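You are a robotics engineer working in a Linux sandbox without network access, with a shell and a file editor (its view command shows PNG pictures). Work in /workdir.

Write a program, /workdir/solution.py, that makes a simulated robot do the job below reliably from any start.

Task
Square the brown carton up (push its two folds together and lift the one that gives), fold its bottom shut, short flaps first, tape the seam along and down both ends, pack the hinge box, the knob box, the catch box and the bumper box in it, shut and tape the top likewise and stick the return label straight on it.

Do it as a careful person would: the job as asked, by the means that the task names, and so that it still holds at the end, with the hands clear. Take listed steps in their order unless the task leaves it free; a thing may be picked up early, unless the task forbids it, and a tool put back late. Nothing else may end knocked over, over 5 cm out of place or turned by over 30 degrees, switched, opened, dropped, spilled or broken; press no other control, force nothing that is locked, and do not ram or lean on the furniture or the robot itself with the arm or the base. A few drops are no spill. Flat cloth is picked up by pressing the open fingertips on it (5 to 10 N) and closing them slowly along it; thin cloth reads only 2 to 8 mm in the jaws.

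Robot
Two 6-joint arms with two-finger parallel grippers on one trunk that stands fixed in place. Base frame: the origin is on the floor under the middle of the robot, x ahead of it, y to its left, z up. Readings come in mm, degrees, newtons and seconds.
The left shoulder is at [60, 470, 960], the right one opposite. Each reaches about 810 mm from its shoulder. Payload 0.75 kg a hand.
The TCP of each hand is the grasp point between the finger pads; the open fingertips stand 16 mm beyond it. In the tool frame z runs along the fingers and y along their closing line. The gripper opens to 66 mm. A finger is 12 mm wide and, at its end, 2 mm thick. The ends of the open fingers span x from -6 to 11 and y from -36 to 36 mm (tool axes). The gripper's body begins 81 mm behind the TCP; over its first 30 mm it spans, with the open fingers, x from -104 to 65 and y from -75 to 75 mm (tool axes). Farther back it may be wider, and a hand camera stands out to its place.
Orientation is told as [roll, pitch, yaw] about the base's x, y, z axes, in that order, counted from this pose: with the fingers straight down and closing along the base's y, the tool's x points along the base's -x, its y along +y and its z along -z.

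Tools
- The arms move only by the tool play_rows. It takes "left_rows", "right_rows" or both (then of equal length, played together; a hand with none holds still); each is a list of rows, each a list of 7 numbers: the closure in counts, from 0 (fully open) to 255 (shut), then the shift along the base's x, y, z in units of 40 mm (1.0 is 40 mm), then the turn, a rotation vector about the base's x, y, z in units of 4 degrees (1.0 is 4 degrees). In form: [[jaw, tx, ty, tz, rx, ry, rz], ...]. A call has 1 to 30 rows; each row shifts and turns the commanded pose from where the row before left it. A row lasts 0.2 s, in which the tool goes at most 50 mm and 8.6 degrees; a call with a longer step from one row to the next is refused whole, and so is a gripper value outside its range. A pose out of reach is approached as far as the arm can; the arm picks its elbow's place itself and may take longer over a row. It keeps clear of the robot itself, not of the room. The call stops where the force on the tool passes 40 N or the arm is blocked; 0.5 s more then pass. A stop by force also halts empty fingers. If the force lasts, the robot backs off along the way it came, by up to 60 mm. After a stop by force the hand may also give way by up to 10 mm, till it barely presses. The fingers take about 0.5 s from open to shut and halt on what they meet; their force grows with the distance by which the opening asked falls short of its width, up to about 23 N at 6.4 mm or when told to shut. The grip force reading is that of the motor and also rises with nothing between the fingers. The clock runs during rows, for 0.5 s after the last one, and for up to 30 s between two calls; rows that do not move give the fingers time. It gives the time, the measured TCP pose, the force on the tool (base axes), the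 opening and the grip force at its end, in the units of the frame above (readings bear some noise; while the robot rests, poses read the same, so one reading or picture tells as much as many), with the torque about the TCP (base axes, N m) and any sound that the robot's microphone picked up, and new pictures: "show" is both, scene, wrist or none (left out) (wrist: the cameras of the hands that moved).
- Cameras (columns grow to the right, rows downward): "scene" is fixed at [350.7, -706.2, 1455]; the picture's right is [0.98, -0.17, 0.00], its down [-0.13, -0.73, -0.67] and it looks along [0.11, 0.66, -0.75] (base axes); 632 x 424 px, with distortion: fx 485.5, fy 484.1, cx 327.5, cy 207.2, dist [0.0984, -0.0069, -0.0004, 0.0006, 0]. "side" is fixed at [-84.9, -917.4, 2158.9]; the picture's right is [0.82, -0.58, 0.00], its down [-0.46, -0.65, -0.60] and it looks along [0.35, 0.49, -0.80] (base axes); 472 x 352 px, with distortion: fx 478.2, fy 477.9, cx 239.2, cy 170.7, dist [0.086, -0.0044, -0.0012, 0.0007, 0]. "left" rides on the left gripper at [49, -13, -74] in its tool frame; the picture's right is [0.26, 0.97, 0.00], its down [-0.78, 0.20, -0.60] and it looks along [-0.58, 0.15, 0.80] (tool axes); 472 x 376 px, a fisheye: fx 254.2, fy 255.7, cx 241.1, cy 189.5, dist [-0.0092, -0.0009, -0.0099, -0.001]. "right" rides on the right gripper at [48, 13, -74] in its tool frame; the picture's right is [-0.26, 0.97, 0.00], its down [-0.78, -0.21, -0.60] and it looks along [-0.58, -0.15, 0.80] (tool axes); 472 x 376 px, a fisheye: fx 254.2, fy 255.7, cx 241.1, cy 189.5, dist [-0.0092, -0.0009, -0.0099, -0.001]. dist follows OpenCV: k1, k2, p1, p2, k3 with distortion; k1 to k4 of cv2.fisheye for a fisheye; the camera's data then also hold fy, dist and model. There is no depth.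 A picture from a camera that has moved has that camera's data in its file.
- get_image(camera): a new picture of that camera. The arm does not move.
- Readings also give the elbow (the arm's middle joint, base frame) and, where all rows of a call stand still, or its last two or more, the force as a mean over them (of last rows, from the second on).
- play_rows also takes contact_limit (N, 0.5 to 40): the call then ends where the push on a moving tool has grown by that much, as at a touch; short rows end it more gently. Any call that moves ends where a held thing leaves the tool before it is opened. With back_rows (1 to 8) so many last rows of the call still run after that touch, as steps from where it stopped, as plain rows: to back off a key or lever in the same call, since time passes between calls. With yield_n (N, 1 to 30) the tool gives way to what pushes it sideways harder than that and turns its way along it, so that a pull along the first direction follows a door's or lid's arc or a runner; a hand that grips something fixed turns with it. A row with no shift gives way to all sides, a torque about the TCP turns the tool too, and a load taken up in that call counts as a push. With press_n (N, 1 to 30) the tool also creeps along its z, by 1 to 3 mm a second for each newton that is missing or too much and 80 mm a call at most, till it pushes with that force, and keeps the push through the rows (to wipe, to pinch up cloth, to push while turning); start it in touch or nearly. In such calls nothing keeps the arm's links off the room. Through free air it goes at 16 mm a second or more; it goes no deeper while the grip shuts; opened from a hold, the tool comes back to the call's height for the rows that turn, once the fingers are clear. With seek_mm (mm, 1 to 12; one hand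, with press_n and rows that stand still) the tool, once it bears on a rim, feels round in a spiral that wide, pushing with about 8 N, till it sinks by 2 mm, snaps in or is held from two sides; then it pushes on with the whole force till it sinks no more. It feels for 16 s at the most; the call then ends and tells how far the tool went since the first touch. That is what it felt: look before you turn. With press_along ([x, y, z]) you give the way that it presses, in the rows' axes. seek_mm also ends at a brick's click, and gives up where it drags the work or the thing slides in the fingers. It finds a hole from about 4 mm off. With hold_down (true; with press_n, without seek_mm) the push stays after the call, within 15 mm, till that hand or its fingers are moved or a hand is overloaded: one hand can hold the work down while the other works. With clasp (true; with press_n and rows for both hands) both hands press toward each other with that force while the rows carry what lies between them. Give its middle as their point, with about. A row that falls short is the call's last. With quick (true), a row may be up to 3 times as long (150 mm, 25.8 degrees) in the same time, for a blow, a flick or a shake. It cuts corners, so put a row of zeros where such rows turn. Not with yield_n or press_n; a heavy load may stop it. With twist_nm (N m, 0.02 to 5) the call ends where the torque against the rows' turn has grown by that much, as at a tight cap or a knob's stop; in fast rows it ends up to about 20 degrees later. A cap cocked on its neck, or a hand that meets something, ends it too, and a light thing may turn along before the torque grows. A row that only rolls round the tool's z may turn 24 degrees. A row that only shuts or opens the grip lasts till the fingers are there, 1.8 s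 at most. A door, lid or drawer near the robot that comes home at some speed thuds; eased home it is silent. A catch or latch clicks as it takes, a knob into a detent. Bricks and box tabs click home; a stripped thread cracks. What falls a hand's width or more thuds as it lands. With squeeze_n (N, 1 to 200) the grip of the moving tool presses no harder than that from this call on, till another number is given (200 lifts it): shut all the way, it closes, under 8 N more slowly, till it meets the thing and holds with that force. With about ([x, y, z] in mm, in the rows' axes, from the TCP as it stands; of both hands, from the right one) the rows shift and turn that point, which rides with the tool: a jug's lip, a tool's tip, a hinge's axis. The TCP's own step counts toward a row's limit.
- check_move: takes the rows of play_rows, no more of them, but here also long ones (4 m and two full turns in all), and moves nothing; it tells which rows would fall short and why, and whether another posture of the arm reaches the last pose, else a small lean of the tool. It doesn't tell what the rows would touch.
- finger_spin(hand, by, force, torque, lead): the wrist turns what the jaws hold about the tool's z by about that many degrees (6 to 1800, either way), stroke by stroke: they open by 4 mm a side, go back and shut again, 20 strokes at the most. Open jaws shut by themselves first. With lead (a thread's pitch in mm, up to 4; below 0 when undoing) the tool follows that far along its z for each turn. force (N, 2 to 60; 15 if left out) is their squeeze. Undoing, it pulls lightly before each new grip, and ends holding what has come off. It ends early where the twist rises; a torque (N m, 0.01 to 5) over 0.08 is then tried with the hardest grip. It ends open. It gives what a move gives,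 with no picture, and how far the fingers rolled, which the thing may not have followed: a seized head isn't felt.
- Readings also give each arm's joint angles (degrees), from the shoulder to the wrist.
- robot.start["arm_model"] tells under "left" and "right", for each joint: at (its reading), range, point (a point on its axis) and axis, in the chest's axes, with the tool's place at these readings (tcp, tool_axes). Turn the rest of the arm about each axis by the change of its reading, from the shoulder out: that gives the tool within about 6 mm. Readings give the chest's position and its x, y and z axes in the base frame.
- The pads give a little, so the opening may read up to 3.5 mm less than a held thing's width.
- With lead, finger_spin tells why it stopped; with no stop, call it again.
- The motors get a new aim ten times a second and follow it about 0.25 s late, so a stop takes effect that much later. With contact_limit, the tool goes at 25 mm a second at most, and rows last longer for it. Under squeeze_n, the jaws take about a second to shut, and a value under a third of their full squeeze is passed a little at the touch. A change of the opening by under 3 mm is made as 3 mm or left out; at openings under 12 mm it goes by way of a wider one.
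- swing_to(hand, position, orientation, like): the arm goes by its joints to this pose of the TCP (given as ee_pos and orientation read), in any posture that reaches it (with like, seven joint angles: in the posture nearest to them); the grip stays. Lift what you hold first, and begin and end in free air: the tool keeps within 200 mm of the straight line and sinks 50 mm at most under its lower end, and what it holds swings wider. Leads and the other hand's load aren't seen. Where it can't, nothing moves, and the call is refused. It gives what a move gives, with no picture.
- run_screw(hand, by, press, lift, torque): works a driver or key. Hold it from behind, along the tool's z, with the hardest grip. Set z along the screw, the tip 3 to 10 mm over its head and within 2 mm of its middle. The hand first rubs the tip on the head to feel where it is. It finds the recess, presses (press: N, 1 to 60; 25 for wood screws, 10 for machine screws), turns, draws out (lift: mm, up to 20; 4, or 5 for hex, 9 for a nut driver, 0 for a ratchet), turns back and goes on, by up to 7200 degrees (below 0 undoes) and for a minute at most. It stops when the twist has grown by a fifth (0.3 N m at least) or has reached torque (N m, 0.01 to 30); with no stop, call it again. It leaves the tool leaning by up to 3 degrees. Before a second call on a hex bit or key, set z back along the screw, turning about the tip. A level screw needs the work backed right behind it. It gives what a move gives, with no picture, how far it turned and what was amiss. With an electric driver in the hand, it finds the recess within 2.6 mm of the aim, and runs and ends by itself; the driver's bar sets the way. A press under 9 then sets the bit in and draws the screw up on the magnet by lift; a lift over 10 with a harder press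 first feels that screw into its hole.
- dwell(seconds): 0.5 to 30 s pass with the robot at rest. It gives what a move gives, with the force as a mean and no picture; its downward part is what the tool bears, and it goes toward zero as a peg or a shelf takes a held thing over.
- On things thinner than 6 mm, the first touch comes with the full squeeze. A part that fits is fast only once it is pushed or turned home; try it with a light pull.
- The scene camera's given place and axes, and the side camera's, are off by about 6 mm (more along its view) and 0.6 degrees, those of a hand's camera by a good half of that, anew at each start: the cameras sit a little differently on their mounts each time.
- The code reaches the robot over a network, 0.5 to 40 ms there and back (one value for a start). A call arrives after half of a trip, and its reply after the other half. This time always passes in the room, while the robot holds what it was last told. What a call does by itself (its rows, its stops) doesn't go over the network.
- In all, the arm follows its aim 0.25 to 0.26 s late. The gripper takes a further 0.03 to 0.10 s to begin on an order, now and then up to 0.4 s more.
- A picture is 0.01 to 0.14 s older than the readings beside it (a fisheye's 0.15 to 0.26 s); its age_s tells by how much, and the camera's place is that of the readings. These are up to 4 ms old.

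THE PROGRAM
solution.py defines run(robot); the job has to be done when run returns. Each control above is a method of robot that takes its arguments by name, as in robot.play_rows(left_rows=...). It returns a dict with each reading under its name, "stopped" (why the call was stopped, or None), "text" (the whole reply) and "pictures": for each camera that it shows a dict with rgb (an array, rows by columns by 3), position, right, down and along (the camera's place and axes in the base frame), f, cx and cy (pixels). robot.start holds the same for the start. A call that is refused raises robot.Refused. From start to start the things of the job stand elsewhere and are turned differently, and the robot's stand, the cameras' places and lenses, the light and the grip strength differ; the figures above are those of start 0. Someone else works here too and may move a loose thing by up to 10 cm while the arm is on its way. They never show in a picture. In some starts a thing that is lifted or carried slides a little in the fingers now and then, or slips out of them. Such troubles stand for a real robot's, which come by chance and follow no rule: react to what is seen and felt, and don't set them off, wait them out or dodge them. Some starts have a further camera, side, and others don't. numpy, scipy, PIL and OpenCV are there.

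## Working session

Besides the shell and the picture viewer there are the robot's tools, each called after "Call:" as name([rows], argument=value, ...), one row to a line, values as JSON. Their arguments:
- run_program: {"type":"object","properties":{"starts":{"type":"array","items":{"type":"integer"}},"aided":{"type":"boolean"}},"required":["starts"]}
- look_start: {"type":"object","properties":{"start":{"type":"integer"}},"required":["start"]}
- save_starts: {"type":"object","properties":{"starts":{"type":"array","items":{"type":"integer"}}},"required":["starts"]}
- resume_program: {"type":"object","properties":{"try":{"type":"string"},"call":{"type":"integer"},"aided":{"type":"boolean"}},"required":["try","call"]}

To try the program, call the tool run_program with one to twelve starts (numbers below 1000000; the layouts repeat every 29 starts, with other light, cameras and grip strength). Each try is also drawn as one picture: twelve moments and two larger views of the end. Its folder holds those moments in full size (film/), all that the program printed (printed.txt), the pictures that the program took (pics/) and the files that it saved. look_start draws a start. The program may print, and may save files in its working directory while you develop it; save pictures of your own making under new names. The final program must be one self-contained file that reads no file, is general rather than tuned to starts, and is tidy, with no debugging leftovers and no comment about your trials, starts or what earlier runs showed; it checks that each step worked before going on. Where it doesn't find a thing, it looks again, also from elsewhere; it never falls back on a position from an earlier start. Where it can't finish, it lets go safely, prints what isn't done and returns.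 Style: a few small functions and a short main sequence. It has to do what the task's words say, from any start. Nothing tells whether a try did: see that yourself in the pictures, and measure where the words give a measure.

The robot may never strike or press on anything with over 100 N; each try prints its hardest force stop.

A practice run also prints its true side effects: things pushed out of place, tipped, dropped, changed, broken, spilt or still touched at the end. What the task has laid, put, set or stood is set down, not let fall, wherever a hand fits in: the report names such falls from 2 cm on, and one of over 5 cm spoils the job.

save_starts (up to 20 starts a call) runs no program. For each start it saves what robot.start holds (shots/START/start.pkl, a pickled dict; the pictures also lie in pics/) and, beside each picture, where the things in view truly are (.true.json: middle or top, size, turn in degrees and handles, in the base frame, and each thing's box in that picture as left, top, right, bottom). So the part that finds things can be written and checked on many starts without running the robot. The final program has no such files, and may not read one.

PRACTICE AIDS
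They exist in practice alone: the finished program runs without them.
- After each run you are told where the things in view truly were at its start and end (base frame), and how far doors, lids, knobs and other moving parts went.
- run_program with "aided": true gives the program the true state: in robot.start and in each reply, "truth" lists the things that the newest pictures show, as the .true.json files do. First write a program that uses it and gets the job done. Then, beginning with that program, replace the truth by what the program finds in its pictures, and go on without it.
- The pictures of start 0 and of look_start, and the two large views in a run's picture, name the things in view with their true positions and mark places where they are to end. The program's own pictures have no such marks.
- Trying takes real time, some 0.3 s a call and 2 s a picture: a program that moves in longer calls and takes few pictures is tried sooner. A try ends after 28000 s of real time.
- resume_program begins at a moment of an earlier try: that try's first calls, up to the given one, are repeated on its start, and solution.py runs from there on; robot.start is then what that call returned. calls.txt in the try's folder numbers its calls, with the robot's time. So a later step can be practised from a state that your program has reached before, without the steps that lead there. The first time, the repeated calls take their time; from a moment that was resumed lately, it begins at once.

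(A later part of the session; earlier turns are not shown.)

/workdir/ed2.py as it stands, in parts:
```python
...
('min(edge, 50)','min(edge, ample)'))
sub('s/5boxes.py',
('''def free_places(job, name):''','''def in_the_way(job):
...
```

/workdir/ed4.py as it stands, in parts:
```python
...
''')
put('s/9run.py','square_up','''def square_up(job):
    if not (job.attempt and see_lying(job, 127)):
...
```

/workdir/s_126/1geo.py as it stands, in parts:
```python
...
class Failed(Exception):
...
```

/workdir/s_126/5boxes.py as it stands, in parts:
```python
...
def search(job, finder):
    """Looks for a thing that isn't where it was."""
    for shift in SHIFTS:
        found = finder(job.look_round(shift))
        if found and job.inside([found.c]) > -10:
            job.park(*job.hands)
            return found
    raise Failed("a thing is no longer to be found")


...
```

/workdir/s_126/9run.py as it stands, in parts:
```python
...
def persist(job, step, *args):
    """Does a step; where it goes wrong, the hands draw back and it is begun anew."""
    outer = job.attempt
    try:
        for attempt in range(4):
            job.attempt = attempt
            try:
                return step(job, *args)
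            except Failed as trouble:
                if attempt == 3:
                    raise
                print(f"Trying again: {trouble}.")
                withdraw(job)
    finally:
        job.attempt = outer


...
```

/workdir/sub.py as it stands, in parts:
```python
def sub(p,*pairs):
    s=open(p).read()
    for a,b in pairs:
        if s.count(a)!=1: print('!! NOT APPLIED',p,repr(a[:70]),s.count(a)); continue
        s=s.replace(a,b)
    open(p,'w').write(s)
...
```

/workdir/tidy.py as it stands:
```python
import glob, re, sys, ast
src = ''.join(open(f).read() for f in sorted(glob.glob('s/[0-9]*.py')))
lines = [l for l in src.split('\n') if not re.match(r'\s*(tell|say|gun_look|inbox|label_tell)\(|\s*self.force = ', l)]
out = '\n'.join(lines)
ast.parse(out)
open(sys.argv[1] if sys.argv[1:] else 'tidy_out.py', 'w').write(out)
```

View /workdir/v/a.png

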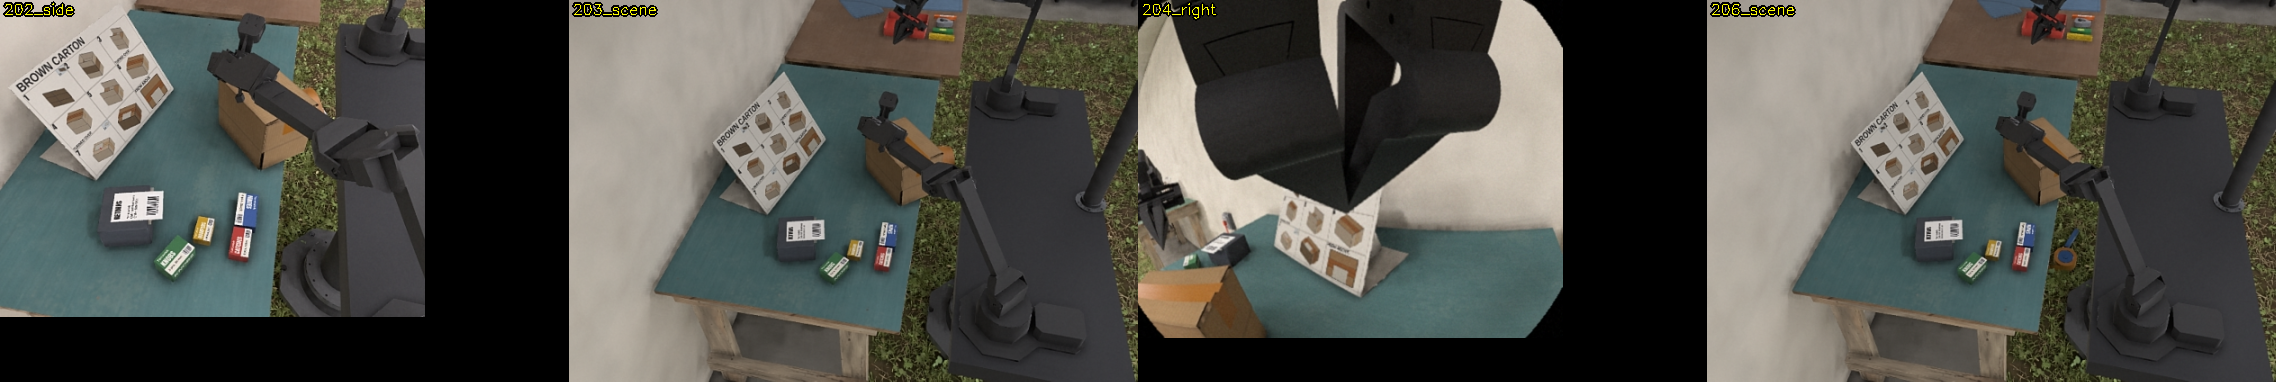

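```bash
cd /workdir; for f in $(grep -l "no longer to be found" runs/*/printed.txt); do echo "$f: $(grep -c 'no longer to be found' $f) $(tail -1 $f | cut -c1-80)"; done; grep -n "class Failed" -A3 s/*.py; cat s/7flaps.py | sed -n 1,232p
```

```text
runs/109_start0/printed.txt: 2 Gave up because a thing is no longer to be found. Not done: shut and tape the to
runs/110_start7/printed.txt: 1 Gave up because a thing is no longer to be found. Not done: shut and tape the bo
runs/111_start4/printed.txt: 2 Gave up because a thing is no longer to be found. Not done: shut and tape the to
runs/111_start5/printed.txt: 1 Gave up because a thing is no longer to be found. Not done: shut and tape the bo
runs/112_start0/printed.txt: 2 Trying again: a thing is no longer to be found.
runs/112_start2/printed.txt: 2 Trying again: a thing is no longer to be found.
runs/112_start5/printed.txt: 2 Trying again: a thing is no longer to be found.
runs/114_start14/printed.txt: 3 Gave up because a thing is no longer to be found. Not done: square the carton, s
runs/114_start23/printed.txt: 3 Gave up because a thing is no longer to be found. Not done: square the carton, s
runs/119_start136/printed.txt: 3 Gave up because a thing is no longer to be found. Not done: pack the boxes, shut
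runs/120_start136/printed.txt: 3 Gave up because a thing is no longer to be found. Not done: pack the boxes, shut
runs/121_start138/printed.txt: 4 <run_path>.Failed: a thing is no longer to be found
runs/121_start44/printed.txt: 4 <run_path>.Failed: a thing is no longer to be found
runs/126_start151/printed.txt: 16 Gave up because a thing is no longer to be found. Not done: shut and tape the to
runs/126_start158/printed.txt: 12 Gave up because a thing is no longer to be found. Not done: shut and tape the to
s/1geo.py:22:class Failed(Exception):
s/1geo.py-23-    pass
s/1geo.py-24-
s/1geo.py-25-


# ---------------------------------------------------------------- standing the carton up

# How far the upper flaps (near, far, left, right) are folded in.
UNFOLDED, WIDE_OPEN, AJAR, SHUT_TOP = (0, 0, 0, 0), (0, -46, 0, 0), (53, 53, 90, 90), (90, 90, 90, 90)


def find_lying(views, near, end):
    """The opened carton on its front wall, with its far end this far from the middle of its walls."""
    for angle in (90, 60, 35):
        fit = find(lambda *values: lying_carton(*values, end), CARD, (*near.pose, angle), views, 130, range(-40, 41, 10), (8,))
        if sure(fit, 0.75, 40) and 20 < fit.values[3] < 105:
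            F = Frame(*fit.values[:3], (227, 254, 157))
            F.angle = fit.values[3]
            return F


def find_upright(views, near, top, *states):
    """The standing carton, whose upper flaps are about as in one of the states."""
    fit = max((find(upright_carton, CARD, (*near.pose, 0, top, *state), views, 130, range(-40, 41, 10), (4, 1, 10, 10, 10, 10),
                    ("dark", "red", "yellow", "blue", "green"), tries=1) for state in states), key=lambda fit: fit.score)
    if sure(fit, 0.7, 40):
        F = Frame(*fit.values[:2], fit.values[2] + fit.values[3] / 2, (227, 157, top))
        F.flaps = fit.values[5:]
        F.bulk = F.moved(0, 27, (227, 211, top + 76)) if F.flaps[1] < -20 else F
        return F


def watching(job, hand, height):
    """From where the left hand sees the carton's left end, and the right hand its near side."""
    return (*gaze(job.carton.at(0, 0, height - 60), 370, *((-50, 35) if hand is job.left else (45, 28))), OPEN)


def view_carton(job, height):
    job.fly({h: watching(job, h, height) for h in job.hands}, height + 40)
    return job.look("left", "right", *job.fixed)


def see_lying(job, end):
    found = find_lying(view_carton(job, 157), job.carton, end)
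    job.carton = found or job.carton
    return found


def see_upright(job, top, *states):
    for _ in range(2):
        found = find_upright(view_carton(job, top + 76), job.carton, top, *states)
        if found:
            job.carton = found
            return found
        job.carton = job.carton.towards(job.spot, 1)
    raise Failed("the carton is not seen standing")


def work_spot(job):
    """Where both hands reach all of the standing carton."""
    def worth(F):
        room, firm = gap(F, job.things(job.carton)), job.inside([F.at(-113, -78, 0)])
        return min(room, 20) + min(firm + 54, 0) - 0.2 * np.linalg.norm(F.pose - (380, -85, -50))
    return max((Frame(x, y, -50, (227, 157, 0)) for x in range(380, 411, 5) for y in range(-110, -60, 5)), key=worth)


def swinging(A, B, twist, dip, length):
    """The right hand takes the lying carton by its upper near flap, lets it hang, and stands it at B; it then is that long under the fingers."""
    def at(share, w, z, down, jaw=SHUT):
        F = A.towards(B, share)
        return F.at(5, w, z), turn(F.u, -down) @ tool(F.yaw + 90 + twist, 90, -90), jaw
    hang, before = np.hypot(length, 150), at(0, -112, 160, dip, OPEN)
    return [drawn_back(before, 55), before, at(0, -110, 180, dip), at(0, -98, 210, dip + 5), at(0, -75, min(250, hang + 10), dip + 18),
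            at(0.15, -45, hang + 14, 60), at(0.55, -20, hang + 24, 68), at(1, -8, hang + 24, 76), at(1, -8, hang - 2, 76),
            at(1, 28, (hang + length) / 2 + 2, 76), at(1, 66, length - 2, 76)]


def plan_stand(A, B, length):
    ways = [(swinging(A, B, twist, dip, length), 0.2 * abs(dip - 25) + 0.1 * abs(twist - 10)) for twist in range(-20, 31, 10) for dip in (20, 30, 40)]
    return max(ways, key=lambda way: min(ease("right", way[0]), 15) - way[1])[0]


def stand_up(job, end):
    """Stands the lying carton on its far end, which is this far from the middle of its walls."""
    hand, length = job.right, 111 + end
    way = plan_stand(job.carton, job.spot, length)
    job.park(job.left)
    job.fly({hand: way[0]}, 175)
    job.move({hand: way[1]}, speed=80)
    job.move({hand: way[2]}, speed=40, rest=2)
    tell(job, 'pinched', job.carton, 'r')
    if hand.width < 1:
        raise Failed("the fingers missed the carton's flap")
    job.move({hand: way[3:8]}, speed=110)
    job.move({hand: way[8:]}, speed=70)
    job.grip(hand, jaw_for(33))
    job.settle({hand: drawn_back(hand.aim, 55)})
    job.carton = job.spot


def clasping(job, w, *points):
    """Both hands' way points on the end walls: each is the carton's place, a height, a gap to the walls and a force.
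    The fingers are rolled, as only their flanks have a hold on card."""
    def on_wall(side, end, F, z, out, force):
        pose = within_reach(side, *at_tip(F.at(end * (113 + out), w, z), tool(F.yaw + 90 + 75 * end, 41, 35 * end)))
        return pushing(side, (*pose, SHUT), -end * force * F.u)
    return {h: [on_wall(h.name, end, *point) for point in points] for h, end in zip(job.hands, (-1, 1))}


def carry_carton(job, w, *points):
    """Clasps the carton between the shut fingertips, takes it through some places and heights, and lets it go."""
    (F, z), (G, z1) = points[0], points[-1]
    job.fly({h: way[0] for h, way in clasping(job, w, (F, z + 70, 45, 0)).items()}, z + 70)
    job.settle(clasping(job, w, (F, z, 22, 0)), 100)
    job.move(clasping(job, w, (F, z, 0, 0), (F, z, 0, 7)), speed=50, rest=1)
    tell(job, 'clasped', F)
    for point in points[1:]:
        job.move(clasping(job, w, (*point, 0, 7)), speed=60, spin=20, rest=3)
        tell(job, 'carried', F)
        if np.linalg.norm(job.left.tip() - job.right.tip()) < 215:
            raise Failed("the carton has slipped from between the hands")
    job.settle(clasping(job, w, (G, z1, 5, 0), (G, z1 + 6, 25, 0), (G, z1 + 85, 45, 0)), 80)


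def lay_down(job):
    """Lifted by the near upper corners of its end walls, the carton swings over, and comes down on its far wall."""
    F = job.carton
    carry_carton(job, -45, (F, 130), (F, 195), (F, 123))
    job.carton = F.moved(0, -50, (227, 254, 157))
    if not see_lying(job, 54):
        raise Failed("the carton is not seen lying")


def line_up(job, top, *states):
    """Looks at the standing carton, and brings it to the work spot if it is not there. It is lifted if it stands on its flaps."""
    for tries in range(4):
        F, z = see_upright(job, top, *states), top - 15
        span = (-150, 350) if min(F.flaps) > 35 else (-75, 75)  # the tape gun's hand goes far beyond the shut carton
        if max(np.linalg.norm(F.at(s, 0, 0) - job.spot.at(s, 0, 0)) for s in span) < 16 + 2 * tries and abs(F.yaw - job.spot.yaw) < 6:
            return F
        lift = 12 * (top > RIM)
        carry_carton(job, 0, (F, z), *[(F.towards(job.spot, k), z + lift) for k in (0, 0.5, 1)], (job.spot, z))
        job.carton = job.spot
    raise Failed("the carton could not be brought to its place")


# ---------------------------------------------------------------- folding the flaps

FOLD = (0, 60, 1), (10, 60, 4), (25, 60, 6), (45, 58, 6.5), (65, 54, 7), (80, 48, 8), (91, 48, 8)


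def fold_short_flaps(job, top):
    """Each hand pushes a short flap over, and then squeezes it against its wall between the fingers till the crease has set."""
    F, ends = job.carton, dict(zip(job.hands, (-1, 1)))
    axes = {h: max((tool(F.yaw + 90 + 90 * end, 20, roll) for roll in (90, -90)), key=lambda R: -abs(joints(h.name, F.at(110 * end, 0, top), R)[5]))
            for h, end in ends.items()}

    def at(h, inwards, up, width=66):
        return at_tip(F.at(ends[h] * (109 - inwards), 0, top - 4 + up), axes[h], jaw_for(width), aside=width / 2)
    both = lambda *points: {h: [at(h, *p) for p in points] for h in ends}
    job.fly({h: at(h, -35, 55) for h in ends}, top + 95)
    job.move(both((-3, 55), (16, 52), (37, 41), (48, 20), (49, 3), (45, -15), (40, -35, 62)), speed=70)
    tell(job, 'over', F)
    for point in ((35, -45, 50), (28, -48, 37), (21, -48, 24))[:2 if top == RIM else 3]:
        with suppress(Failed):  # the robot may take the yielding flap for a thing that has left its fingers
            job.move(both(point), speed=40, rest=2, squeeze_n=6)
    job.wait(15 if top == RIM else 10)
    tell(job, 'held', F)
    job.settle(both((38, -35), (42, -15), (42, 5), (22, 38), (-35, 60)), 100)
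    job.move({h: h.aim for h in ends}, rest=1, squeeze_n=200)


def on_flap(F, hand, *points):
    """Way points for the shut fingertips on the outside of the far (left hand) or near (right hand) long flap.
    Each is an angle by which the flap is bent in, a distance from its crease and a force."""
    side, R = (1, tool(F.yaw - 45, 45)) if hand.name == "left" else (-1, tool(F.yaw + 90, 38))

    def at(angle, radius, force=0.0):
        along, into = cos(angle) * UP - side * sin(angle) * F.v, -sin(angle) * UP - side * cos(angle) * F.v
        return pushing(hand.name, at_tip(F.at(0, side * 76.5, F.size[2]) + radius * along - 4 * into, R, SHUT), force * into)
    return [at(*point) for point in points]


def folding(angle):
    """The points that take a long flap from this angle down."""
    return [(angle - 22, 60), (angle / 2 - 10 if angle < 0 else angle - 10, 58), *[point for point in FOLD if point[0] > angle - 5]]


def fold_stiff_flap(job, hand, angle):
    """Pushes harder and harder till a long flap gives, while the other hand holds the carton down."""
    F = job.carton
    job.move({hand: on_flap(F, hand, (-60, 25), (min(angle, 0) - 22, 60), (-5, 60), (10, 60, 4))}, speed=70)
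    for extra in (0, 2, 4, 6):
        job.move({hand: on_flap(F, hand, (30, 58, 6 + extra))}, speed=50, rest=1)
        say('   stiff', hand.name[0], extra, fm(F.of(hand.tip())), fm(F.of(F.c + hand.force)), state())
        if abs(F.of(hand.tip())[1]) < 57:
            break
    job.move({hand: on_flap(F, hand, *[(a, radius, force + 0.7 * extra) for a, radius, force in FOLD[3:]])}, speed=60)


def fold_long_flaps(job, top):
    """Each hand pushes a long flap over, and holds it down till the crease has set. While one begins, the other backs its wall up;
    but the empty carton would tip, so there both begin together."""
    F, (left, right) = job.carton, job.hands
    angles = {h: min(a, 0) if a < 35 else AJAR[0] for h, a in zip((right, left), F.flaps)}
    first, second = (right, left) if angles[right] > 0 else (left, right)
    job.fly({h: on_flap(F, h, (a - 22, 66 - 0.42 * min(a, 0)))[0] for h, a in angles.items()}, top + 95)
    if angles[first] > 0:
        job.move({first: on_flap(F, first, *folding(angles[first]))}, speed=60)
        fold_stiff_flap(job, second, angles[second])
    elif top == RIM:
        way = folding(angles[first])
        job.move({second: on_flap(F, second, (-22, 40), (-22, 10), (0, -8))}, speed=70)
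        job.move({first: on_flap(F, first, *way), second: on_flap(F, second, *[(0, -8, 0.6 * sum(force) * cos(a)) for a, _, *force in way])}, speed=60)
        fold_stiff_flap(job, second, angles[second])
    else:
        job.move({h: on_flap(F, h, *folding(a)) for h, a in angles.items()}, speed=60)
    job.wait(7 if min(angles.values()) > -20 else 18)
    tell(job, 'held', F)
    job.settle({h: on_flap(F, h, (80, 50, 5), (60, 56), (40, 66), (25, 95)) for h in angles}, 100)


def shut(job, top):
    """Folds the flaps that are seen to stand, short ones first."""
    fars = (0, WIDE_OPEN[1]) if top == RIM else (0,)
    states = [(0, far, left, right) for far in fars for left in (0, 90) for right in (0, 90)] + [AJAR, SHUT_TOP, (0, 53, 90, 90), (53, 0, 90, 90)]
    for _ in range(6):
        flaps = line_up(job, top, *states).flaps
        if min(flaps[2:]) < 55:
            fold_short_flaps(job, top)
        elif min(flaps[:2]) < 35:
            fold_long_flaps(job, top)
        else:
            return
    raise Failed("the flaps do not stay folded")
```

```bash
cd /workdir; python3 - <<'E'
from sub import *
sub('s/1geo.py', ('class Failed(Exception):\n    pass\n', 'class Failed(Exception):\n    """A step has gone wrong."""\n\n\nclass Lost(Failed):\n    """A thing is gone from the table, so that trying again is of no use."""\n'))
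sub('s/5boxes.py', ('raise Failed("a thing is no longer to be found")', 'raise Lost("a thing is no longer to be found on the table")'))
sub('s/9run.py', ('if attempt == 3:', 'if attempt == 3 or isinstance(trouble, Lost):'))
E
python3 tidy.py solution.py; python3 -m py_compile solution.py && diff solution.py s_126/solution_tidy.txt; rm -rf s_128; cp -r s s_128; cp solution.py s_128/solution_tidy.txt
```

```text
23,27c23
<     """A step has gone wrong."""
< 
< 
< class Lost(Failed):
<     """A thing is gone from the table, so that trying again is of no use."""
---
>     pass
749c745
<     raise Lost("a thing is no longer to be found on the table")
---
>     raise Failed("a thing is no longer to be found")
1642c1638
<                 if attempt == 3 or isinstance(trouble, Lost):
---
>                 if attempt == 3:
```

Call:
run_program(starts=[176,181,182,183,188,189,190,191,192,193,194,195])

```text
start 176: the program ran to its end; ended at 1091 s after 559 calls; force stops 1, the hardest at 40 N; side effects: none; picture: runs/128_start176/film.png
truly, at the start (base frame, mm): brown carton middle [403.0, -221.0, 742.0], turned -95.0 degrees; hinge box middle [336.0, 65.0, 755.0], turned 13.0 degrees; brown carton inside top [358.0, -217.0, 818.0], turned -95.0 degrees; knob box middle [540.0, 119.0, 760.0], turned -12.0 degrees; catch box middle [494.0, -44.0, 754.0], turned 0.0 degrees; bumper box middle [374.0, -51.0, 752.0], turned -154.0 degrees; return label middle [647.0, 75.0, 815.0], turned -85.0 degrees; brown carton back wall middle [389.0, -370.0, 751.0], turned to 178.0 degrees (shut 90.0, open 0.0); brown carton back top flap middle [477.0, -378.0, 751.0], turned to 0.0 degrees (shut 90.0, open 0.0); brown carton right wall middle [385.0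, -405.0, 744.0], turned to 2.0 degrees (shut 90.0, open 0.0); brown carton back bottom flap middle [300.0, -362.0, 751.0], turned to 0.0 degrees (shut 90.0, open 0.0); brown carton right top flap middle [470.0, -413.0, 744.0], turned to -0.0 degrees (shut 90.0, open 0.0); brown carton front top flap middle [491.0, -229.0, 742.0], turned to 0.0 degrees (shut 90.0, open 0.0); brown carton left wall middle [406.0, -186.0, 748.0], turned to 2.0 degrees (shut 90.0, open 0.0); brown carton left top flap middle [491.0, -194.0, 748.0], turned to 0.0 degrees (shut 90.0, open 0.0); brown carton right bottom flap middle [301.0, -397.0, 744.0], turned to -0.0 degrees (shut 90.0, open 0.0)
truly, at the end (base frame, mm): brown carton middle [455.0, -135.0, 792.0], turned -47.0 degrees; return label middle [430.0, -168.0, 845.0], turned -136.0 degrees; brown carton back top flap middle [373.0, -217.0, 843.0], turned to 90.1 degrees (shut 90.0, open 0.0); brown carton right top flap middle [450.0, -243.0, 839.0], turned to 90.8 degrees (shut 90.0, open 0.0); brown carton back wall middle [346.0, -243.0, 792.0], turned to 91.3 degrees (shut 90.0, open 0.0); brown carton right wall middle [477.0, -270.0, 792.0], turned to 88.7 degrees (shut 90.0, open 0.0); brown carton front top flap middle [427.0, -161.0, 843.0], turned to 90.3 degrees (shut 90.0, open 0.0); brown carton left top flap middle [350.0, -135.0, 839.0], turned to 90.2 degrees (shut 90.0, open 0.0); brown carton left wall middle [323.0, -108.0, 792.0], turned to 88.7 degrees (shut 90.0, open 0.0); blue tape gun middle [533.0, -604.0, 769.0], turned 3.0 degrees
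truly, parts that move: brown carton back wall turns from 90 (shut) to 0 (open) degrees: 178 at the start, 45 to 178 on the way, 91.3 at the end; brown carton back top flap turns from 90 (shut) to 0 (open) degrees: 0 at the start, -4.4 to 90.4 on the way, 90.1 at the end; brown carton right wall turns from 90 (shut) to 0 (open) degrees: 2 at the start, 2 to 135 on the way, 88.7 at the end; brown carton back bottom flap turns from 90 (shut) to 0 (open) degrees: 0 at the start, -10.2 to 91.3 on the way, 90 at the end; brown carton right top flap turns from 90 (shut) to 0 (open) degrees: -0 at the start, -0 to 150.2 on the way, 90.8 at the end; brown carton front top flap turns from 90 (shut) to 0 (open) degrees: 0 at the start, -90 to 90.4 on the way, 90.3 at the end; brown carton left wall turns from 90 (shut) to 0 (open) degrees: 2 at the start, 2 to 135 on the way, 88.7 at the end; brown carton left top flap turns from 90 (shut) to 0 (open) degrees: 0 at the start, 0 to 146.4 on the way, 90.2 at the end
The carton is packed, taped and labelled.

start 181: the program ran to its end; ended at 1072 s after 552 calls; force stops 0; side effects: none; picture: runs/128_start181/film.png
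truly, at the start (base frame, mm): brown carton middle [399.0, -183.0, 742.0], turned -93.0 degrees; hinge box middle [379.0, 216.0, 755.0], turned -174.0 degrees; brown carton inside top [355.0, -181.0, 818.0], turned -93.0 degrees; knob box middle [398.0, 9.0, 760.0], turned -101.0 degrees; catch box middle [492.0, 57.0, 754.0], turned -119.0 degrees; bumper box middle [324.0, 121.0, 752.0], turned 67.0 degrees; return label middle [618.0, 77.0, 815.0], turned -91.0 degrees; brown carton left wall middle [401.0, -148.0, 748.0], turned to 2.0 degrees (shut 90.0, open 0.0); brown carton left bottom flap middle [316.0, -144.0, 748.0], turned to 0.0 degrees (shut 90.0, open 0.0); brown carton front bottom flap middle [310.0, -179.0, 742.0], turned to 0.0 degrees (shut 90.0, open 0.0); brown carton left top flap middle [486.0, -152.0, 748.0], turned to 0.0 degrees (shut 90.0, open 0.0); brown carton front top flap middle [488.0, -188.0, 742.0], turned to 0.0 degrees (shut 90.0, open 0.0); brown carton back wall middle [392.0, -333.0, 751.0], turned to 178.0 degrees (shut 90.0, open 0.0); brown carton back bottom flap middle [303.0, -328.0, 751.0], turned to 0.0 degrees (shut 90.0, open 0.0); brown carton back top flap middle [480.0, -337.0, 751.0], turned to 0.0 degrees (shut 90.0, open 0.0); brown carton right wall middle [390.0, -368.0, 744.0], turned to 2.0 degrees (shut 90.0, open 0.0)
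truly, at the end (base frame, mm): brown carton middle [458.0, -140.0, 792.0], turned -49.0 degrees; return label middle [430.0, -169.0, 845.0], turned -137.0 degrees; brown carton back top flap middle [375.0, -221.0, 843.0], turned to 89.9 degrees (shut 90.0, open 0.0); brown carton right top flap middle [449.0, -250.0, 839.0], turned to 90.0 degrees (shut 90.0, open 0.0); brown carton back wall middle [346.0, -246.0, 792.0], turned to 92.6 degrees (shut 90.0, open 0.0); brown carton right wall middle [475.0, -278.0, 792.0], turned to 87.4 degrees (shut 90.0, open 0.0); brown carton front top flap middle [429.0, -165.0, 843.0], turned to 90.3 degrees (shut 90.0, open 0.0); brown carton left top flap middle [355.0, -136.0, 839.0], turned to 90.0 degrees (shut 90.0, open 0.0); brown carton left wall middle [328.0, -109.0, 792.0], turned to 87.4 degrees (shut 90.0, open 0.0); blue tape gun middle [592.0, -586.0, 769.0], turned 5.0 degrees; label feeder middle [644.0, 76.0, 777.0], turned -91.0 degrees
truly, parts that move: brown carton left wall turns from 90 (shut) to 0 (open) degrees: 2 at the start, 2 to 135 on the way, 87.4 at the end; brown carton left bottom flap turns from 90 (shut) to 0 (open) degrees: 0 at the start, 0 to 158.9 on the way, 89.7 at the end; brown carton front bottom flap turns from 90 (shut) to 0 (open) degrees: 0 at the start, -0.4 to 90.6 on the way, 90 at the end; brown carton left top flap turns from 90 (shut) to 0 (open) degrees: 0 at the start, 0 to 146.2 on the way, 90 at the end; brown carton front top flap turns from 90 (shut) to 0 (open) degrees: 0 at the start, -85.2 to 90.3 on the way, 90.3 at the end; brown carton back wall turns from 90 (shut) to 0 (open) degrees: 178 at the start, 45 to 178 on the way, 92.6 at the end; brown carton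 back bottom flap turns from 90 (shut) to 0 (open) degrees: 0 at the start, -11.5 to 90.7 on the way, 90 at the end; brown carton back top flap turns from 90 (shut) to 0 (open) degrees: 0 at the start, -2.3 to 90.3 on the way, 89.9 at the end
The carton is packed, taped and labelled.

start 182: the program ran to its end; ended at 1087 s after 551 calls; force stops 0; side effects: none; picture: runs/128_start182/film.png
truly, at the start (base frame, mm): brown carton middle [374.0, -151.0, 742.0], turned -65.0 degrees; hinge box middle [313.0, 222.0, 755.0], turned -168.0 degrees; brown carton inside top [334.0, -169.0, 818.0], turned -65.0 degrees; knob box middle [487.0, 284.0, 760.0], turned -27.0 degrees; catch box middle [561.0, -43.0, 754.0], turned 134.0 degrees; bumper box middle [510.0, 140.0, 752.0], turned -95.0 degrees; return label middle [633.0, 124.0, 815.0], turned -98.0 degrees; brown carton left wall middle [360.0, -119.0, 748.0], turned to 2.0 degrees (shut 90.0, open 0.0); brown carton front bottom flap middle [294.0, -188.0, 742.0], turned to 0.0 degrees (shut 90.0, open 0.0); brown carton left bottom flap middle [283.0, -154.0, 748.0], turned to 0.0 degrees (shut 90.0, open 0.0); brown carton back wall middle [437.0, -287.0, 751.0], turned to 178.0 degrees (shut 90.0, open 0.0); brown carton back bottom flap middle [356.0, -324.0, 751.0], turned to 0.0 degrees (shut 90.0, open 0.0); brown carton left top flap middle [437.0, -84.0, 748.0], turned to 0.0 degrees (shut 90.0, open 0.0); brown carton front top flap middle [455.0, -114.0, 742.0], turned to 0.0 degrees (shut 90.0, open 0.0); brown carton back top flap middle [518.0, -250.0, 751.0], turned to 0.0 degrees (shut 90.0, open 0.0); label feeder middle [659.0, 120.0, 777.0], turned -98.0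 degrees
truly, at the end (base frame, mm): brown carton middle [458.0, -133.0, 792.0], turned -48.0 degrees; return label middle [437.0, -162.0, 845.0], turned -137.0 degrees; brown carton back top flap middle [374.0, -213.0, 843.0], turned to 89.9 degrees (shut 90.0, open 0.0); brown carton right top flap middle [451.0, -241.0, 839.0], turned to 90.0 degrees (shut 90.0, open 0.0); brown carton back wall middle [346.0, -239.0, 792.0], turned to 91.3 degrees (shut 90.0, open 0.0); brown carton right wall middle [477.0, -269.0, 792.0], turned to 88.7 degrees (shut 90.0, open 0.0); brown carton front top flap middle [430.0, -159.0, 843.0], turned to 90.3 degrees (shut 90.0, open 0.0); brown carton left top flap middle [353.0, -131.0, 839.0], turned to 90.0 degrees (shut 90.0, open 0.0); brown carton left wall middle [327.0, -103.0, 792.0], turned to 88.7 degrees (shut 90.0, open 0.0); blue tape gun middle [552.0, -523.0, 769.0], turned 23.0 degrees; label feeder middle [659.0, 120.0, 777.0], turned -98.0 degrees
truly, parts that move: brown carton left wall turns from 90 (shut) to 0 (open) degrees: 2 at the start, 2 to 135 on the way, 88.7 at the end; brown carton front bottom flap turns from 90 (shut) to 0 (open) degrees: 0 at the start, -0.4 to 91 on the way, 90.2 at the end; brown carton left bottom flap turns from 90 (shut) to 0 (open) degrees: 0 at the start, 0 to 160.8 on the way, 90 at the end; brown carton back wall turns from 90 (shut) to 0 (open) degrees: 178 at the start, 45 to 178 on the way, 91.3 at the end; brown carton back bottom flap turns from 90 (shut) to 0 (open) degrees: 0 at the start, -11.5 to 91 on the way, 90 at the end; brown carton left top flap turns from 90 (shut) to 0 (open) degrees: 0 at the start, 0 to 146.4 on the way, 90 at the end; brown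 carton front top flap turns from 90 (shut) to 0 (open) degrees: 0 at the start, -91.9 to 90.4 on the way, 90.3 at the end; brown carton back top flap turns from 90 (shut) to 0 (open) degrees: 0 at the start, -1.6 to 90.4 on the way, 89.9 at the end
The carton is packed, taped and labelled.

start 183: the program ran to its end; ended at 1146 s after 610 calls; force stops 0; side effects: return gun on the floor; picture: runs/128_start183/film.png
truly, at the start (base frame, mm): brown carton middle [445.0, -271.0, 742.0], turned -114.0 degrees; hinge box middle [611.0, -68.0, 755.0], turned 145.0 degrees; brown carton inside top [405.0, -253.0, 818.0], turned -114.0 degrees; knob box middle [355.0, -51.0, 760.0], turned -116.0 degrees; catch box middle [462.0, 58.0, 754.0], turned 1.0 degrees; bumper box middle [452.0, -29.0, 752.0], turned 103.0 degrees; return label middle [623.0, 65.0, 815.0], turned -73.0 degrees; brown carton back wall middle [385.0, -408.0, 751.0], turned to 178.0 degrees (shut 90.0, open 0.0); brown carton back top flap middle [466.0, -444.0, 751.0], turned to 0.0 degrees (shut 90.0, open 0.0); brown carton back bottom flap middle [303.0, -372.0, 751.0], turned to 0.0 degrees (shut 90.0, open 0.0); brown carton right wall middle [370.0, -440.0, 744.0], turned to 2.0 degrees (shut 90.0, open 0.0); brown carton left wall middle [460.0, -239.0, 748.0], turned to 2.0 degrees (shut 90.0, open 0.0); brown carton front top flap middle [526.0, -307.0, 742.0], turned to 0.0 degrees (shut 90.0, open 0.0); brown carton front bottom flap middle [364.0, -235.0, 742.0], turned to 0.0 degrees (shut 90.0, open 0.0); brown carton right top flap middle [448.0, -474.0, 744.0], turned to -0.0 degrees (shut 90.0, open 0.0); brown carton left top flap middle [537.0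, -273.0, 748.0], turned to 0.0 degrees (shut 90.0, open 0.0)
truly, at the end (base frame, mm): brown carton middle [436.0, -39.0, 792.0], turned -53.0 degrees; return label middle [623.0, 65.0, 815.0], turned -73.0 degrees; brown carton back top flap middle [342.0, -118.0, 866.0], turned to 53.3 degrees (shut 90.0, open 0.0); brown carton right top flap middle [421.0, -147.0, 838.0], turned to 91.3 degrees (shut 90.0, open 0.0); brown carton right wall middle [445.0, -177.0, 792.0], turned to 87.4 degrees (shut 90.0, open 0.0); brown carton back wall middle [318.0, -137.0, 792.0], turned to 92.6 degrees (shut 90.0, open 0.0); brown carton front top flap middle [412.0, -57.0, 866.0], turned to 53.2 degrees (shut 90.0, open 0.0); brown carton left top flap middle [334.0, -28.0, 840.0], turned to 88.8 degrees (shut 90.0, open 0.0); brown carton left wall middle [309.0, 1.0, 792.0], turned to 87.4 degrees (shut 90.0, open 0.0)
truly, parts that move: brown carton back wall turns from 90 (shut) to 0 (open) degrees: 178 at the start, 45 to 178 on the way, 92.6 at the end; brown carton back top flap turns from 90 (shut) to 0 (open) degrees: 0 at the start, -1.5 to 90.4 on the way, 53.3 at the end; brown carton back bottom flap turns from 90 (shut) to 0 (open) degrees: 0 at the start, -11.2 to 90.7 on the way, 90 at the end; brown carton right wall turns from 90 (shut) to 0 (open) degrees: 2 at the start, 2 to 135 on the way, 87.4 at the end; brown carton left wall turns from 90 (shut) to 0 (open) degrees: 2 at the start, 2 to 135 on the way, 87.4 at the end; brown carton front top flap turns from 90 (shut) to 0 (open) degrees: 0 at the start, -89.6 to 90.4 on the way, 53.2 at the end; brown carton front bottom flap turns from 90 (shut) to 0 (open) degrees: 0 at the start, -0.1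 to 90.6 on the way, 90 at the end; brown carton right top flap turns from 90 (shut) to 0 (open) degrees: -0 at the start, -0 to 150.5 on the way, 91.3 at the end
Trying again: the tape broke.
Trying again: a move was stopped: stopped in row 6 (right hand): the held thing left the tool; the commanded pose is now the measured one.
Gave up because a thing is no longer to be found on the table. Not done: shut and tape the top, stick the label on.

start 188: the program ran to its end; ended at 1002 s after 514 calls; force stops 0; side effects: none; picture: runs/128_start188/film.png
truly, at the start (base frame, mm): brown carton middle [458.0, -8.0, 742.0], turned -94.0 degrees; hinge box middle [306.0, 136.0, 755.0], turned -89.0 degrees; brown carton inside top [413.0, -4.0, 818.0], turned -94.0 degrees; knob box middle [482.0, 251.0, 760.0], turned -111.0 degrees; catch box middle [328.0, 253.0, 754.0], turned -74.0 degrees; bumper box middle [385.0, 160.0, 752.0], turned -125.0 degrees; return label middle [610.0, 182.0, 815.0], turned -94.0 degrees; brown carton left bottom flap middle [376.0, 34.0, 748.0], turned to 0.0 degrees (shut 90.0, open 0.0); brown carton left wall middle [460.0, 27.0, 748.0], turned to 2.0 degrees (shut 90.0, open 0.0); brown carton front bottom flap middle [369.0, -1.0, 742.0], turned to 0.0 degrees (shut 90.0, open 0.0); brown carton back bottom flap middle [358.0, -150.0, 751.0], turned to 0.0 degrees (shut 90.0, open 0.0); label feeder middle [636.0, 181.0, 777.0], turned -94.0 degrees; brown carton right bottom flap middle [359.0, -186.0, 744.0], turned to -0.0 degrees (shut 90.0, open 0.0); brown carton left top flap middle [545.0, 21.0, 748.0], turned to 0.0 degrees (shut 90.0, open 0.0); brown carton back wall middle [446.0,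 -157.0, 751.0], turned to 178.0 degrees (shut 90.0, open 0.0); brown carton front top flap middle [546.0, -14.0, 742.0], turned to 0.0 degrees (shut 90.0, open 0.0)
truly, at the end (base frame, mm): brown carton middle [467.0, -129.0, 792.0], turned -48.0 degrees; return label middle [441.0, -159.0, 845.0], turned -137.0 degrees; brown carton back top flap middle [385.0, -210.0, 843.0], turned to 90.0 degrees (shut 90.0, open 0.0); brown carton right top flap middle [460.0, -238.0, 839.0], turned to 90.0 degrees (shut 90.0, open 0.0); brown carton back wall middle [357.0, -236.0, 792.0], turned to 92.5 degrees (shut 90.0, open 0.0); brown carton right wall middle [487.0, -266.0, 792.0], turned to 87.5 degrees (shut 90.0, open 0.0); brown carton front top flap middle [439.0, -154.0, 843.0], turned to 90.3 degrees (shut 90.0, open 0.0); blue tape gun middle [484.0, -442.0, 769.0], turned -17.0 degrees; brown carton left top flap middle [364.0, -126.0, 839.0], turned to 90.0 degrees (shut 90.0, open 0.0); brown carton left wall middle [337.0, -99.0, 792.0], turned to 87.5 degrees (shut 90.0, open 0.0); label feeder middle [636.0, 181.0, 777.0], turned -94.0 degrees
truly, parts that move: brown carton left bottom flap turns from 90 (shut) to 0 (open) degrees: 0 at the start, 0 to 159.4 on the way, 89.7 at the end; brown carton left wall turns from 90 (shut) to 0 (open) degrees: 2 at the start, 2 to 131.8 on the way, 87.5 at the end; brown carton front bottom flap turns from 90 (shut) to 0 (open) degrees: 0 at the start, -1.4 to 90.6 on the way, 90.2 at the end; brown carton back bottom flap turns from 90 (shut) to 0 (open) degrees: 0 at the start, -11.4 to 90.7 on the way, 90 at the end; brown carton right bottom flap turns from 90 (shut) to 0 (open) degrees: -0 at the start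, -0.3 to 161.3 on the way, 89.7 at the end; brown carton left top flap turns from 90 (shut) to 0 (open) degrees: 0 at the start, 0 to 146.2 on the way, 90 at the end; brown carton back wall turns from 90 (shut) to 0 (open) degrees: 178 at the start, 48.2 to 178 on the way, 92.5 at the end; brown carton front top flap turns from 90 (shut) to 0 (open) degrees: 0 at the start, -90.8 to 90.3 on the way, 90.3 at the end
The carton is packed, taped and labelled.

start 189: the program ran to its end; ended at 975 s after 505 calls; force stops 0; side effects: none; picture: runs/128_start189/film.png
truly, at the start (base frame, mm): brown carton middle [428.0, -33.0, 742.0], turned -80.0 degrees; hinge box middle [375.0, 179.0, 755.0], turned -167.0 degrees; brown carton inside top [384.0, -40.0, 818.0], turned -80.0 degrees; knob box middle [308.0, 296.0, 760.0], turned -29.0 degrees; catch box middle [534.0, 162.0, 754.0], turned 122.0 degrees; bumper box middle [419.0, 286.0, 752.0], turned -36.0 degrees; return label middle [530.0, 322.0, 815.0], turned -93.0 degrees; label feeder middle [556.0, 320.0, 777.0], turned -93.0 degrees; brown carton front bottom flap middle [340.0, -48.0, 742.0], turned to 0.0 degrees (shut 90.0, open 0.0); brown carton left bottom flap middle [338.0, -13.0, 748.0], turned to 0.0 degrees (shut 90.0, open 0.0); brown carton left wall middle [421.0, 2.0, 748.0], turned to 2.0 degrees (shut 90.0, open 0.0); brown carton back bottom flap middle [366.0, -196.0, 751.0], turned to 0.0 degrees (shut 90.0, open 0.0); brown carton back wall middle [454.0, -180.0, 751.0], turned to 178.0 degrees (shut 90.0, open 0.0); brown carton right bottom flap middle [376.0, -230.0, 744.0], turned to -0.0 degrees (shut 90.0, open 0.0); brown carton left top flap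 middle [505.0, 17.0, 748.0], turned to 0.0 degrees (shut 90.0, open 0.0); brown carton front top flap middle [515.0, -17.0, 742.0], turned to 0.0 degrees (shut 90.0, open 0.0)
truly, at the end (base frame, mm): brown carton middle [454.0, -136.0, 792.0], turned -49.0 degrees; return label middle [431.0, -166.0, 845.0], turned -138.0 degrees; brown carton back top flap middle [370.0, -217.0, 843.0], turned to 89.8 degrees (shut 90.0, open 0.0); brown carton right top flap middle [445.0, -246.0, 839.0], turned to 90.0 degrees (shut 90.0, open 0.0); brown carton back wall middle [342.0, -242.0, 792.0], turned to 92.5 degrees (shut 90.0, open 0.0); brown carton right wall middle [471.0, -273.0, 792.0], turned to 87.5 degrees (shut 90.0, open 0.0); brown carton front top flap middle [425.0, -161.0, 843.0], turned to 90.3 degrees (shut 90.0, open 0.0); blue tape gun middle [451.0, -473.0, 769.0], turned 20.0 degrees; brown carton left top flap middle [350.0, -132.0, 839.0], turned to 90.0 degrees (shut 90.0, open 0.0); brown carton back bottom flap middle [370.0, -217.0, 742.0], turned to 90.0 degrees (shut 90.0, open 0.0); label feeder middle [556.0, 320.0, 777.0], turned -93.0 degrees; brown carton left wall middle [324.0, -104.0, 792.0], turned to 87.5 degrees (shut 90.0, open 0.0)
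truly, parts that move: brown carton front bottom flap turns from 90 (shut) to 0 (open) degrees: 0 at the start, -0.1 to 90.8 on the way, 90 at the end; brown carton left bottom flap turns from 90 (shut) to 0 (open) degrees: 0 at the start, 0 to 160.9 on the way, 89.9 at the end; brown carton left wall turns from 90 (shut) to 0 (open) degrees: 2 at the start, 2 to 135 on the way, 87.5 at the end; brown carton back bottom flap turns from 90 (shut) to 0 (open) degrees: 0 at the start, -11.5 to 90.8 on the way, 90 at the end; brown carton back wall turns from 90 (shut) to 0 (open) degrees: 178 at the start, 45 to 178 on the way, 92.5 at the end; brown carton right bottom flap turns from 90 (shut) to 0 (open) degrees: -0 at the start, -0 to 162.5 on the way, 89.7 at the end; brown carton left top flap turns from 90 (shut) to 0 (open) degrees: 0 at the start, 0 to 147 on the way, 90 at the end; brown carton front top flap turns from 90 (shut) to 0 (open) degrees: 0 at the start, -89.8 to 90.4 on the way, 90.3 at the end
The carton is packed, taped and labelled.

start 190: the program ran to its end; ended at 1321 s after 681 calls; force stops 1, the hardest at 45 N; side effects: none; picture: runs/128_start190/film.png
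truly, at the start (base frame, mm): brown carton middle [363.0, -314.0, 742.0], turned -68.0 degrees; hinge box middle [572.0, -130.0, 755.0], turned 54.0 degrees; brown carton inside top [322.0, -331.0, 818.0], turned -68.0 degrees; knob box middle [420.0, -51.0, 760.0], turned 133.0 degrees; catch box middle [406.0, 128.0, 754.0], turned -17.0 degrees; bumper box middle [292.0, -99.0, 752.0], turned 52.0 degrees; return label middle [530.0, 22.0, 815.0], turned -102.0 degrees; brown carton left bottom flap middle [271.0, -314.0, 748.0], turned to 0.0 degrees (shut 90.0, open 0.0); brown carton front bottom flap middle [281.0, -348.0, 742.0], turned to 0.0 degrees (shut 90.0, open 0.0); brown carton left wall middle [350.0, -282.0, 748.0], turned to 2.0 degrees (shut 90.0, open 0.0); brown carton back bottom flap middle [338.0, -487.0, 751.0], turned to 0.0 degrees (shut 90.0, open 0.0); brown carton back wall middle [420.0, -453.0, 751.0], turned to 178.0 degrees (shut 90.0, open 0.0); brown carton left top flap middle [428.0, -249.0, 748.0], turned to 0.0 degrees (shut 90.0, open 0.0); brown carton front top flap middle [445.0, -280.0, 742.0], turned to 0.0 degrees (shut 90.0, open 0.0); brown carton back top flap middle [503.0, -419.0, 751.0], turned to 0.0 degrees (shut 90.0, open 0.0); blue tape gun middle [402.0, -708.0, 769.0], turned 5.0 degrees
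truly, at the end (base frame, mm): brown carton middle [450.0, -140.0, 792.0], turned -48.0 degrees; return label middle [426.0, -173.0, 845.0], turned -137.0 degrees; brown carton back top flap middle [367.0, -220.0, 843.0], turned to 89.8 degrees (shut 90.0, open 0.0); brown carton right top flap middle [443.0, -249.0, 839.0], turned to 90.0 degrees (shut 90.0, open 0.0); brown carton back wall middle [339.0, -246.0, 792.0], turned to 91.9 degrees (shut 90.0, open 0.0); brown carton right wall middle [469.0, -277.0, 792.0], turned to 88.1 degrees (shut 90.0, open 0.0); brown carton front top flap middle [422.0, -166.0, 843.0], turned to 90.3 degrees (shut 90.0, open 0.0); brown carton left top flap middle [346.0, -137.0, 839.0], turned to 90.0 degrees (shut 90.0, open 0.0); brown carton left wall middle [320.0, -110.0, 792.0], turned to 88.1 degrees (shut 90.0, open 0.0); blue tape gun middle [407.0, -708.0, 769.0], turned 5.0 degrees; label feeder middle [556.0, 18.0, 777.0], turned -102.0 degrees
truly, parts that move: brown carton left bottom flap turns from 90 (shut) to 0 (open) degrees: 0 at the start, 0 to 159.6 on the way, 89.8 at the end; brown carton front bottom flap turns from 90 (shut) to 0 (open) degrees: 0 at the start, -5.2 to 90.9 on the way, 90.2 at the end; brown carton left wall turns from 90 (shut) to 0 (open) degrees: 2 at the start, 2 to 135 on the way, 88.1 at the end; brown carton back bottom flap turns from 90 (shut) to 0 (open) degrees: 0 at the start, -10.6 to 90.9 on the way, 90 at the end; brown carton back wall turns from 90 (shut) to 0 (open) degrees: 178 at the start, 45 to 178 on the way, 91.9 at the end; brown carton left top flap turns from 90 (shut) to 0 (open) degrees: 0 at the start, -0.1 to 146.3 on the way, 90 at the end; brown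 carton front top flap turns from 90 (shut) to 0 (open) degrees: 0 at the start, -84.7 to 90.3 on the way, 90.3 at the end; brown carton back top flap turns from 90 (shut) to 0 (open) degrees: 0 at the start, -3 to 90.3 on the way, 89.8 at the end
Trying again: a move was stopped: stopped in row 11 (right hand): the arm was blocked; the commanded pose is now the measured one.
Trying again: a move was stopped: stopped in row 10 (right hand): the held thing left the tool; the commanded pose is now the measured one.
Trying again: a move was stopped: stopped in row 1 (right hand): the held thing left the tool; the commanded pose is now the measured one.
Trying again: a move was stopped: stopped in row 4 (left hand): the held thing left the tool; the commanded pose is now the measured one.
Trying again: a move was stopped: stopped in row 4 (right hand): the held thing left the tool; the commanded pose is now the measured one.
Trying again: a move was stopped: stopped in row 6 (right hand): the held thing left the tool; the commanded pose is now the measured one.
The carton is packed, taped and labelled.

start 191: the program ran to its end; ended at 1047 s after 542 calls; force stops 0; side effects: none; picture: runs/128_start191/film.png
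truly, at the start (base frame, mm): brown carton middle [382.0, -115.0, 742.0], turned -66.0 degrees; hinge box middle [353.0, 106.0, 755.0], turned 171.0 degrees; brown carton inside top [341.0, -133.0, 818.0], turned -66.0 degrees; knob box middle [459.0, 246.0, 760.0], turned 112.0 degrees; catch box middle [485.0, 104.0, 754.0], turned 179.0 degrees; bumper box middle [609.0, 89.0, 752.0], turned 161.0 degrees; return label middle [582.0, 244.0, 815.0], turned -124.0 degrees; brown carton left bottom flap middle [290.0, -117.0, 748.0], turned to 0.0 degrees (shut 90.0, open 0.0); brown carton front bottom flap middle [300.0, -151.0, 742.0], turned to 0.0 degrees (shut 90.0, open 0.0); brown carton left wall middle [368.0, -83.0, 748.0], turned to 2.0 degrees (shut 90.0, open 0.0); brown carton back bottom flap middle [360.0, -288.0, 751.0], turned to 0.0 degrees (shut 90.0, open 0.0); brown carton left top flap middle [445.0, -49.0, 748.0], turned to 0.0 degrees (shut 90.0, open 0.0); brown carton back wall middle [442.0, -253.0, 751.0], turned to 178.0 degrees (shut 90.0, open 0.0); label feeder middle [603.0, 229.0, 777.0], turned -124.0 degrees; brown carton front top flap middle [463.0, -80.0, 742.0], turned to 0.0 degrees (shut 90.0, open 0.0); brown carton back top flap middle [523.0, -217.0, 751.0], turned to 0.0 degrees (shut 90.0, open 0.0)
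truly, at the end (base frame, mm): brown carton middle [455.0, -141.0, 792.0], turned -49.0 degrees; return label middle [432.0, -171.0, 845.0], turned -138.0 degrees; brown carton back top flap middle [372.0, -222.0, 843.0], turned to 89.9 degrees (shut 90.0, open 0.0); brown carton right top flap middle [447.0, -251.0, 839.0], turned to 90.2 degrees (shut 90.0, open 0.0); brown carton back wall middle [344.0, -247.0, 792.0], turned to 92.5 degrees (shut 90.0, open 0.0); brown carton right wall middle [473.0, -279.0, 792.0], turned to 87.5 degrees (shut 90.0, open 0.0); brown carton front top flap middle [426.0, -166.0, 843.0], turned to 90.3 degrees (shut 90.0, open 0.0); brown carton left top flap middle [352.0, -138.0, 839.0], turned to 90.0 degrees (shut 90.0, open 0.0); blue tape gun middle [486.0, -498.0, 769.0], turned 23.0 degrees; brown carton left wall middle [326.0, -110.0, 792.0], turned to 87.5 degrees (shut 90.0, open 0.0); label feeder middle [603.0, 229.0, 777.0], turned -124.0 degrees
truly, parts that move: brown carton left bottom flap turns from 90 (shut) to 0 (open) degrees: 0 at the start, 0 to 158.8 on the way, 89.9 at the end; brown carton front bottom flap turns from 90 (shut) to 0 (open) degrees: 0 at the start, -1.5 to 90.6 on the way, 90.2 at the end; brown carton left wall turns from 90 (shut) to 0 (open) degrees: 2 at the start, 2 to 133.4 on the way, 87.5 at the end; brown carton back bottom flap turns from 90 (shut) to 0 (open) degrees: 0 at the start, -11.5 to 90.7 on the way, 90 at the end; brown carton left top flap turns from 90 (shut) to 0 (open) degrees: 0 at the start, 0 to 146.3 on the way, 90 at the end; brown carton back wall turns from 90 (shut) to 0 (open) degrees: 178 at the start, 46.6 to 178 on the way, 92.5 at the end; brown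 carton front top flap turns from 90 (shut) to 0 (open) degrees: 0 at the start, -85.5 to 90.3 on the way, 90.3 at the end; brown carton back top flap turns from 90 (shut) to 0 (open) degrees: 0 at the start, -1.6 to 90.3 on the way, 89.9 at the end
The carton is packed, taped and labelled.

start 192: the program ran to its end; ended at 1023 s after 527 calls; force stops 0; side effects: none; picture: runs/128_start192/film.png
truly, at the start (base frame, mm): brown carton middle [418.0, -120.0, 742.0], turned -69.0 degrees; hinge box middle [345.0, 168.0, 755.0], turned 108.0 degrees; brown carton inside top [377.0, -135.0, 818.0], turned -69.0 degrees; knob box middle [524.0, 306.0, 760.0], turned 90.0 degrees; catch box middle [461.0, 153.0, 754.0], turned -69.0 degrees; bumper box middle [405.0, 70.0, 752.0], turned 177.0 degrees; return label middle [606.0, 232.0, 815.0], turned -92.0 degrees; brown carton left bottom flap middle [327.0, -117.0, 748.0], turned to 0.0 degrees (shut 90.0, open 0.0); brown carton front bottom flap middle [335.0, -151.0, 742.0], turned to 0.0 degrees (shut 90.0, open 0.0); brown carton left wall middle [406.0, -87.0, 748.0], turned to 2.0 degrees (shut 90.0, open 0.0); brown carton back bottom flap middle [388.0, -291.0, 751.0], turned to 0.0 degrees (shut 90.0, open 0.0); brown carton left top flap middle [486.0, -57.0, 748.0], turned to 0.0 degrees (shut 90.0, open 0.0); brown carton front top flap middle [502.0, -89.0, 742.0], turned to 0.0 degrees (shut 90.0, open 0.0); brown carton back wall middle [471.0, -260.0, 751.0], turned to 178.0 degrees (shut 90.0, open 0.0); brown carton right bottom flap middle [404.0, -323.0, 744.0], turned to -0.0 degrees (shut 90.0, open 0.0); brown carton right wall middle [483.0, -293.0, 744.0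], turned to 2.0 degrees (shut 90.0, open 0.0)
truly, at the end (base frame, mm): brown carton middle [451.0, -135.0, 792.0], turned -48.0 degrees; return label middle [419.0, -157.0, 845.0], turned -136.0 degrees; brown carton back top flap middle [370.0, -217.0, 843.0], turned to 89.9 degrees (shut 90.0, open 0.0); brown carton right top flap middle [445.0, -245.0, 839.0], turned to 90.0 degrees (shut 90.0, open 0.0); brown carton back wall middle [341.0, -243.0, 792.0], turned to 92.5 degrees (shut 90.0, open 0.0); brown carton right wall middle [471.0, -272.0, 792.0], turned to 87.5 degrees (shut 90.0, open 0.0); brown carton front top flap middle [423.0, -161.0, 843.0], turned to 90.3 degrees (shut 90.0, open 0.0); brown carton left top flap middle [348.0, -133.0, 839.0], turned to 90.0 degrees (shut 90.0, open 0.0); blue tape gun middle [540.0, -473.0, 769.0], turned 25.0 degrees; brown carton left wall middle [321.0, -106.0, 792.0], turned to 87.5 degrees (shut 90.0, open 0.0); label feeder middle [632.0, 231.0, 777.0], turned -92.0 degrees
truly, parts that move: brown carton left bottom flap turns from 90 (shut) to 0 (open) degrees: 0 at the start, 0 to 159.1 on the way, 89.7 at the end; brown carton front bottom flap turns from 90 (shut) to 0 (open) degrees: 0 at the start, -1.4 to 90.6 on the way, 90 at the end; brown carton left wall turns from 90 (shut) to 0 (open) degrees: 2 at the start, 2 to 133.6 on the way, 87.5 at the end; brown carton back bottom flap turns from 90 (shut) to 0 (open) degrees: 0 at the start, -11.3 to 90.7 on the way, 90 at the end; brown carton left top flap turns from 90 (shut) to 0 (open) degrees: 0 at the start, 0 to 147 on the way, 90 at the end; brown carton front top flap turns from 90 (shut) to 0 (open) degrees: 0 at the start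, -89.3 to 90.3 on the way, 90.3 at the end; brown carton back wall turns from 90 (shut) to 0 (open) degrees: 178 at the start, 46.4 to 178 on the way, 92.5 at the end; brown carton right bottom flap turns from 90 (shut) to 0 (open) degrees: -0 at the start, -0.2 to 161.3 on the way, 89.7 at the end
The carton is packed, taped and labelled.

start 193: the program ran to its end; ended at 1045 s after 536 calls; force stops 0; side effects: none; picture: runs/128_start193/film.png
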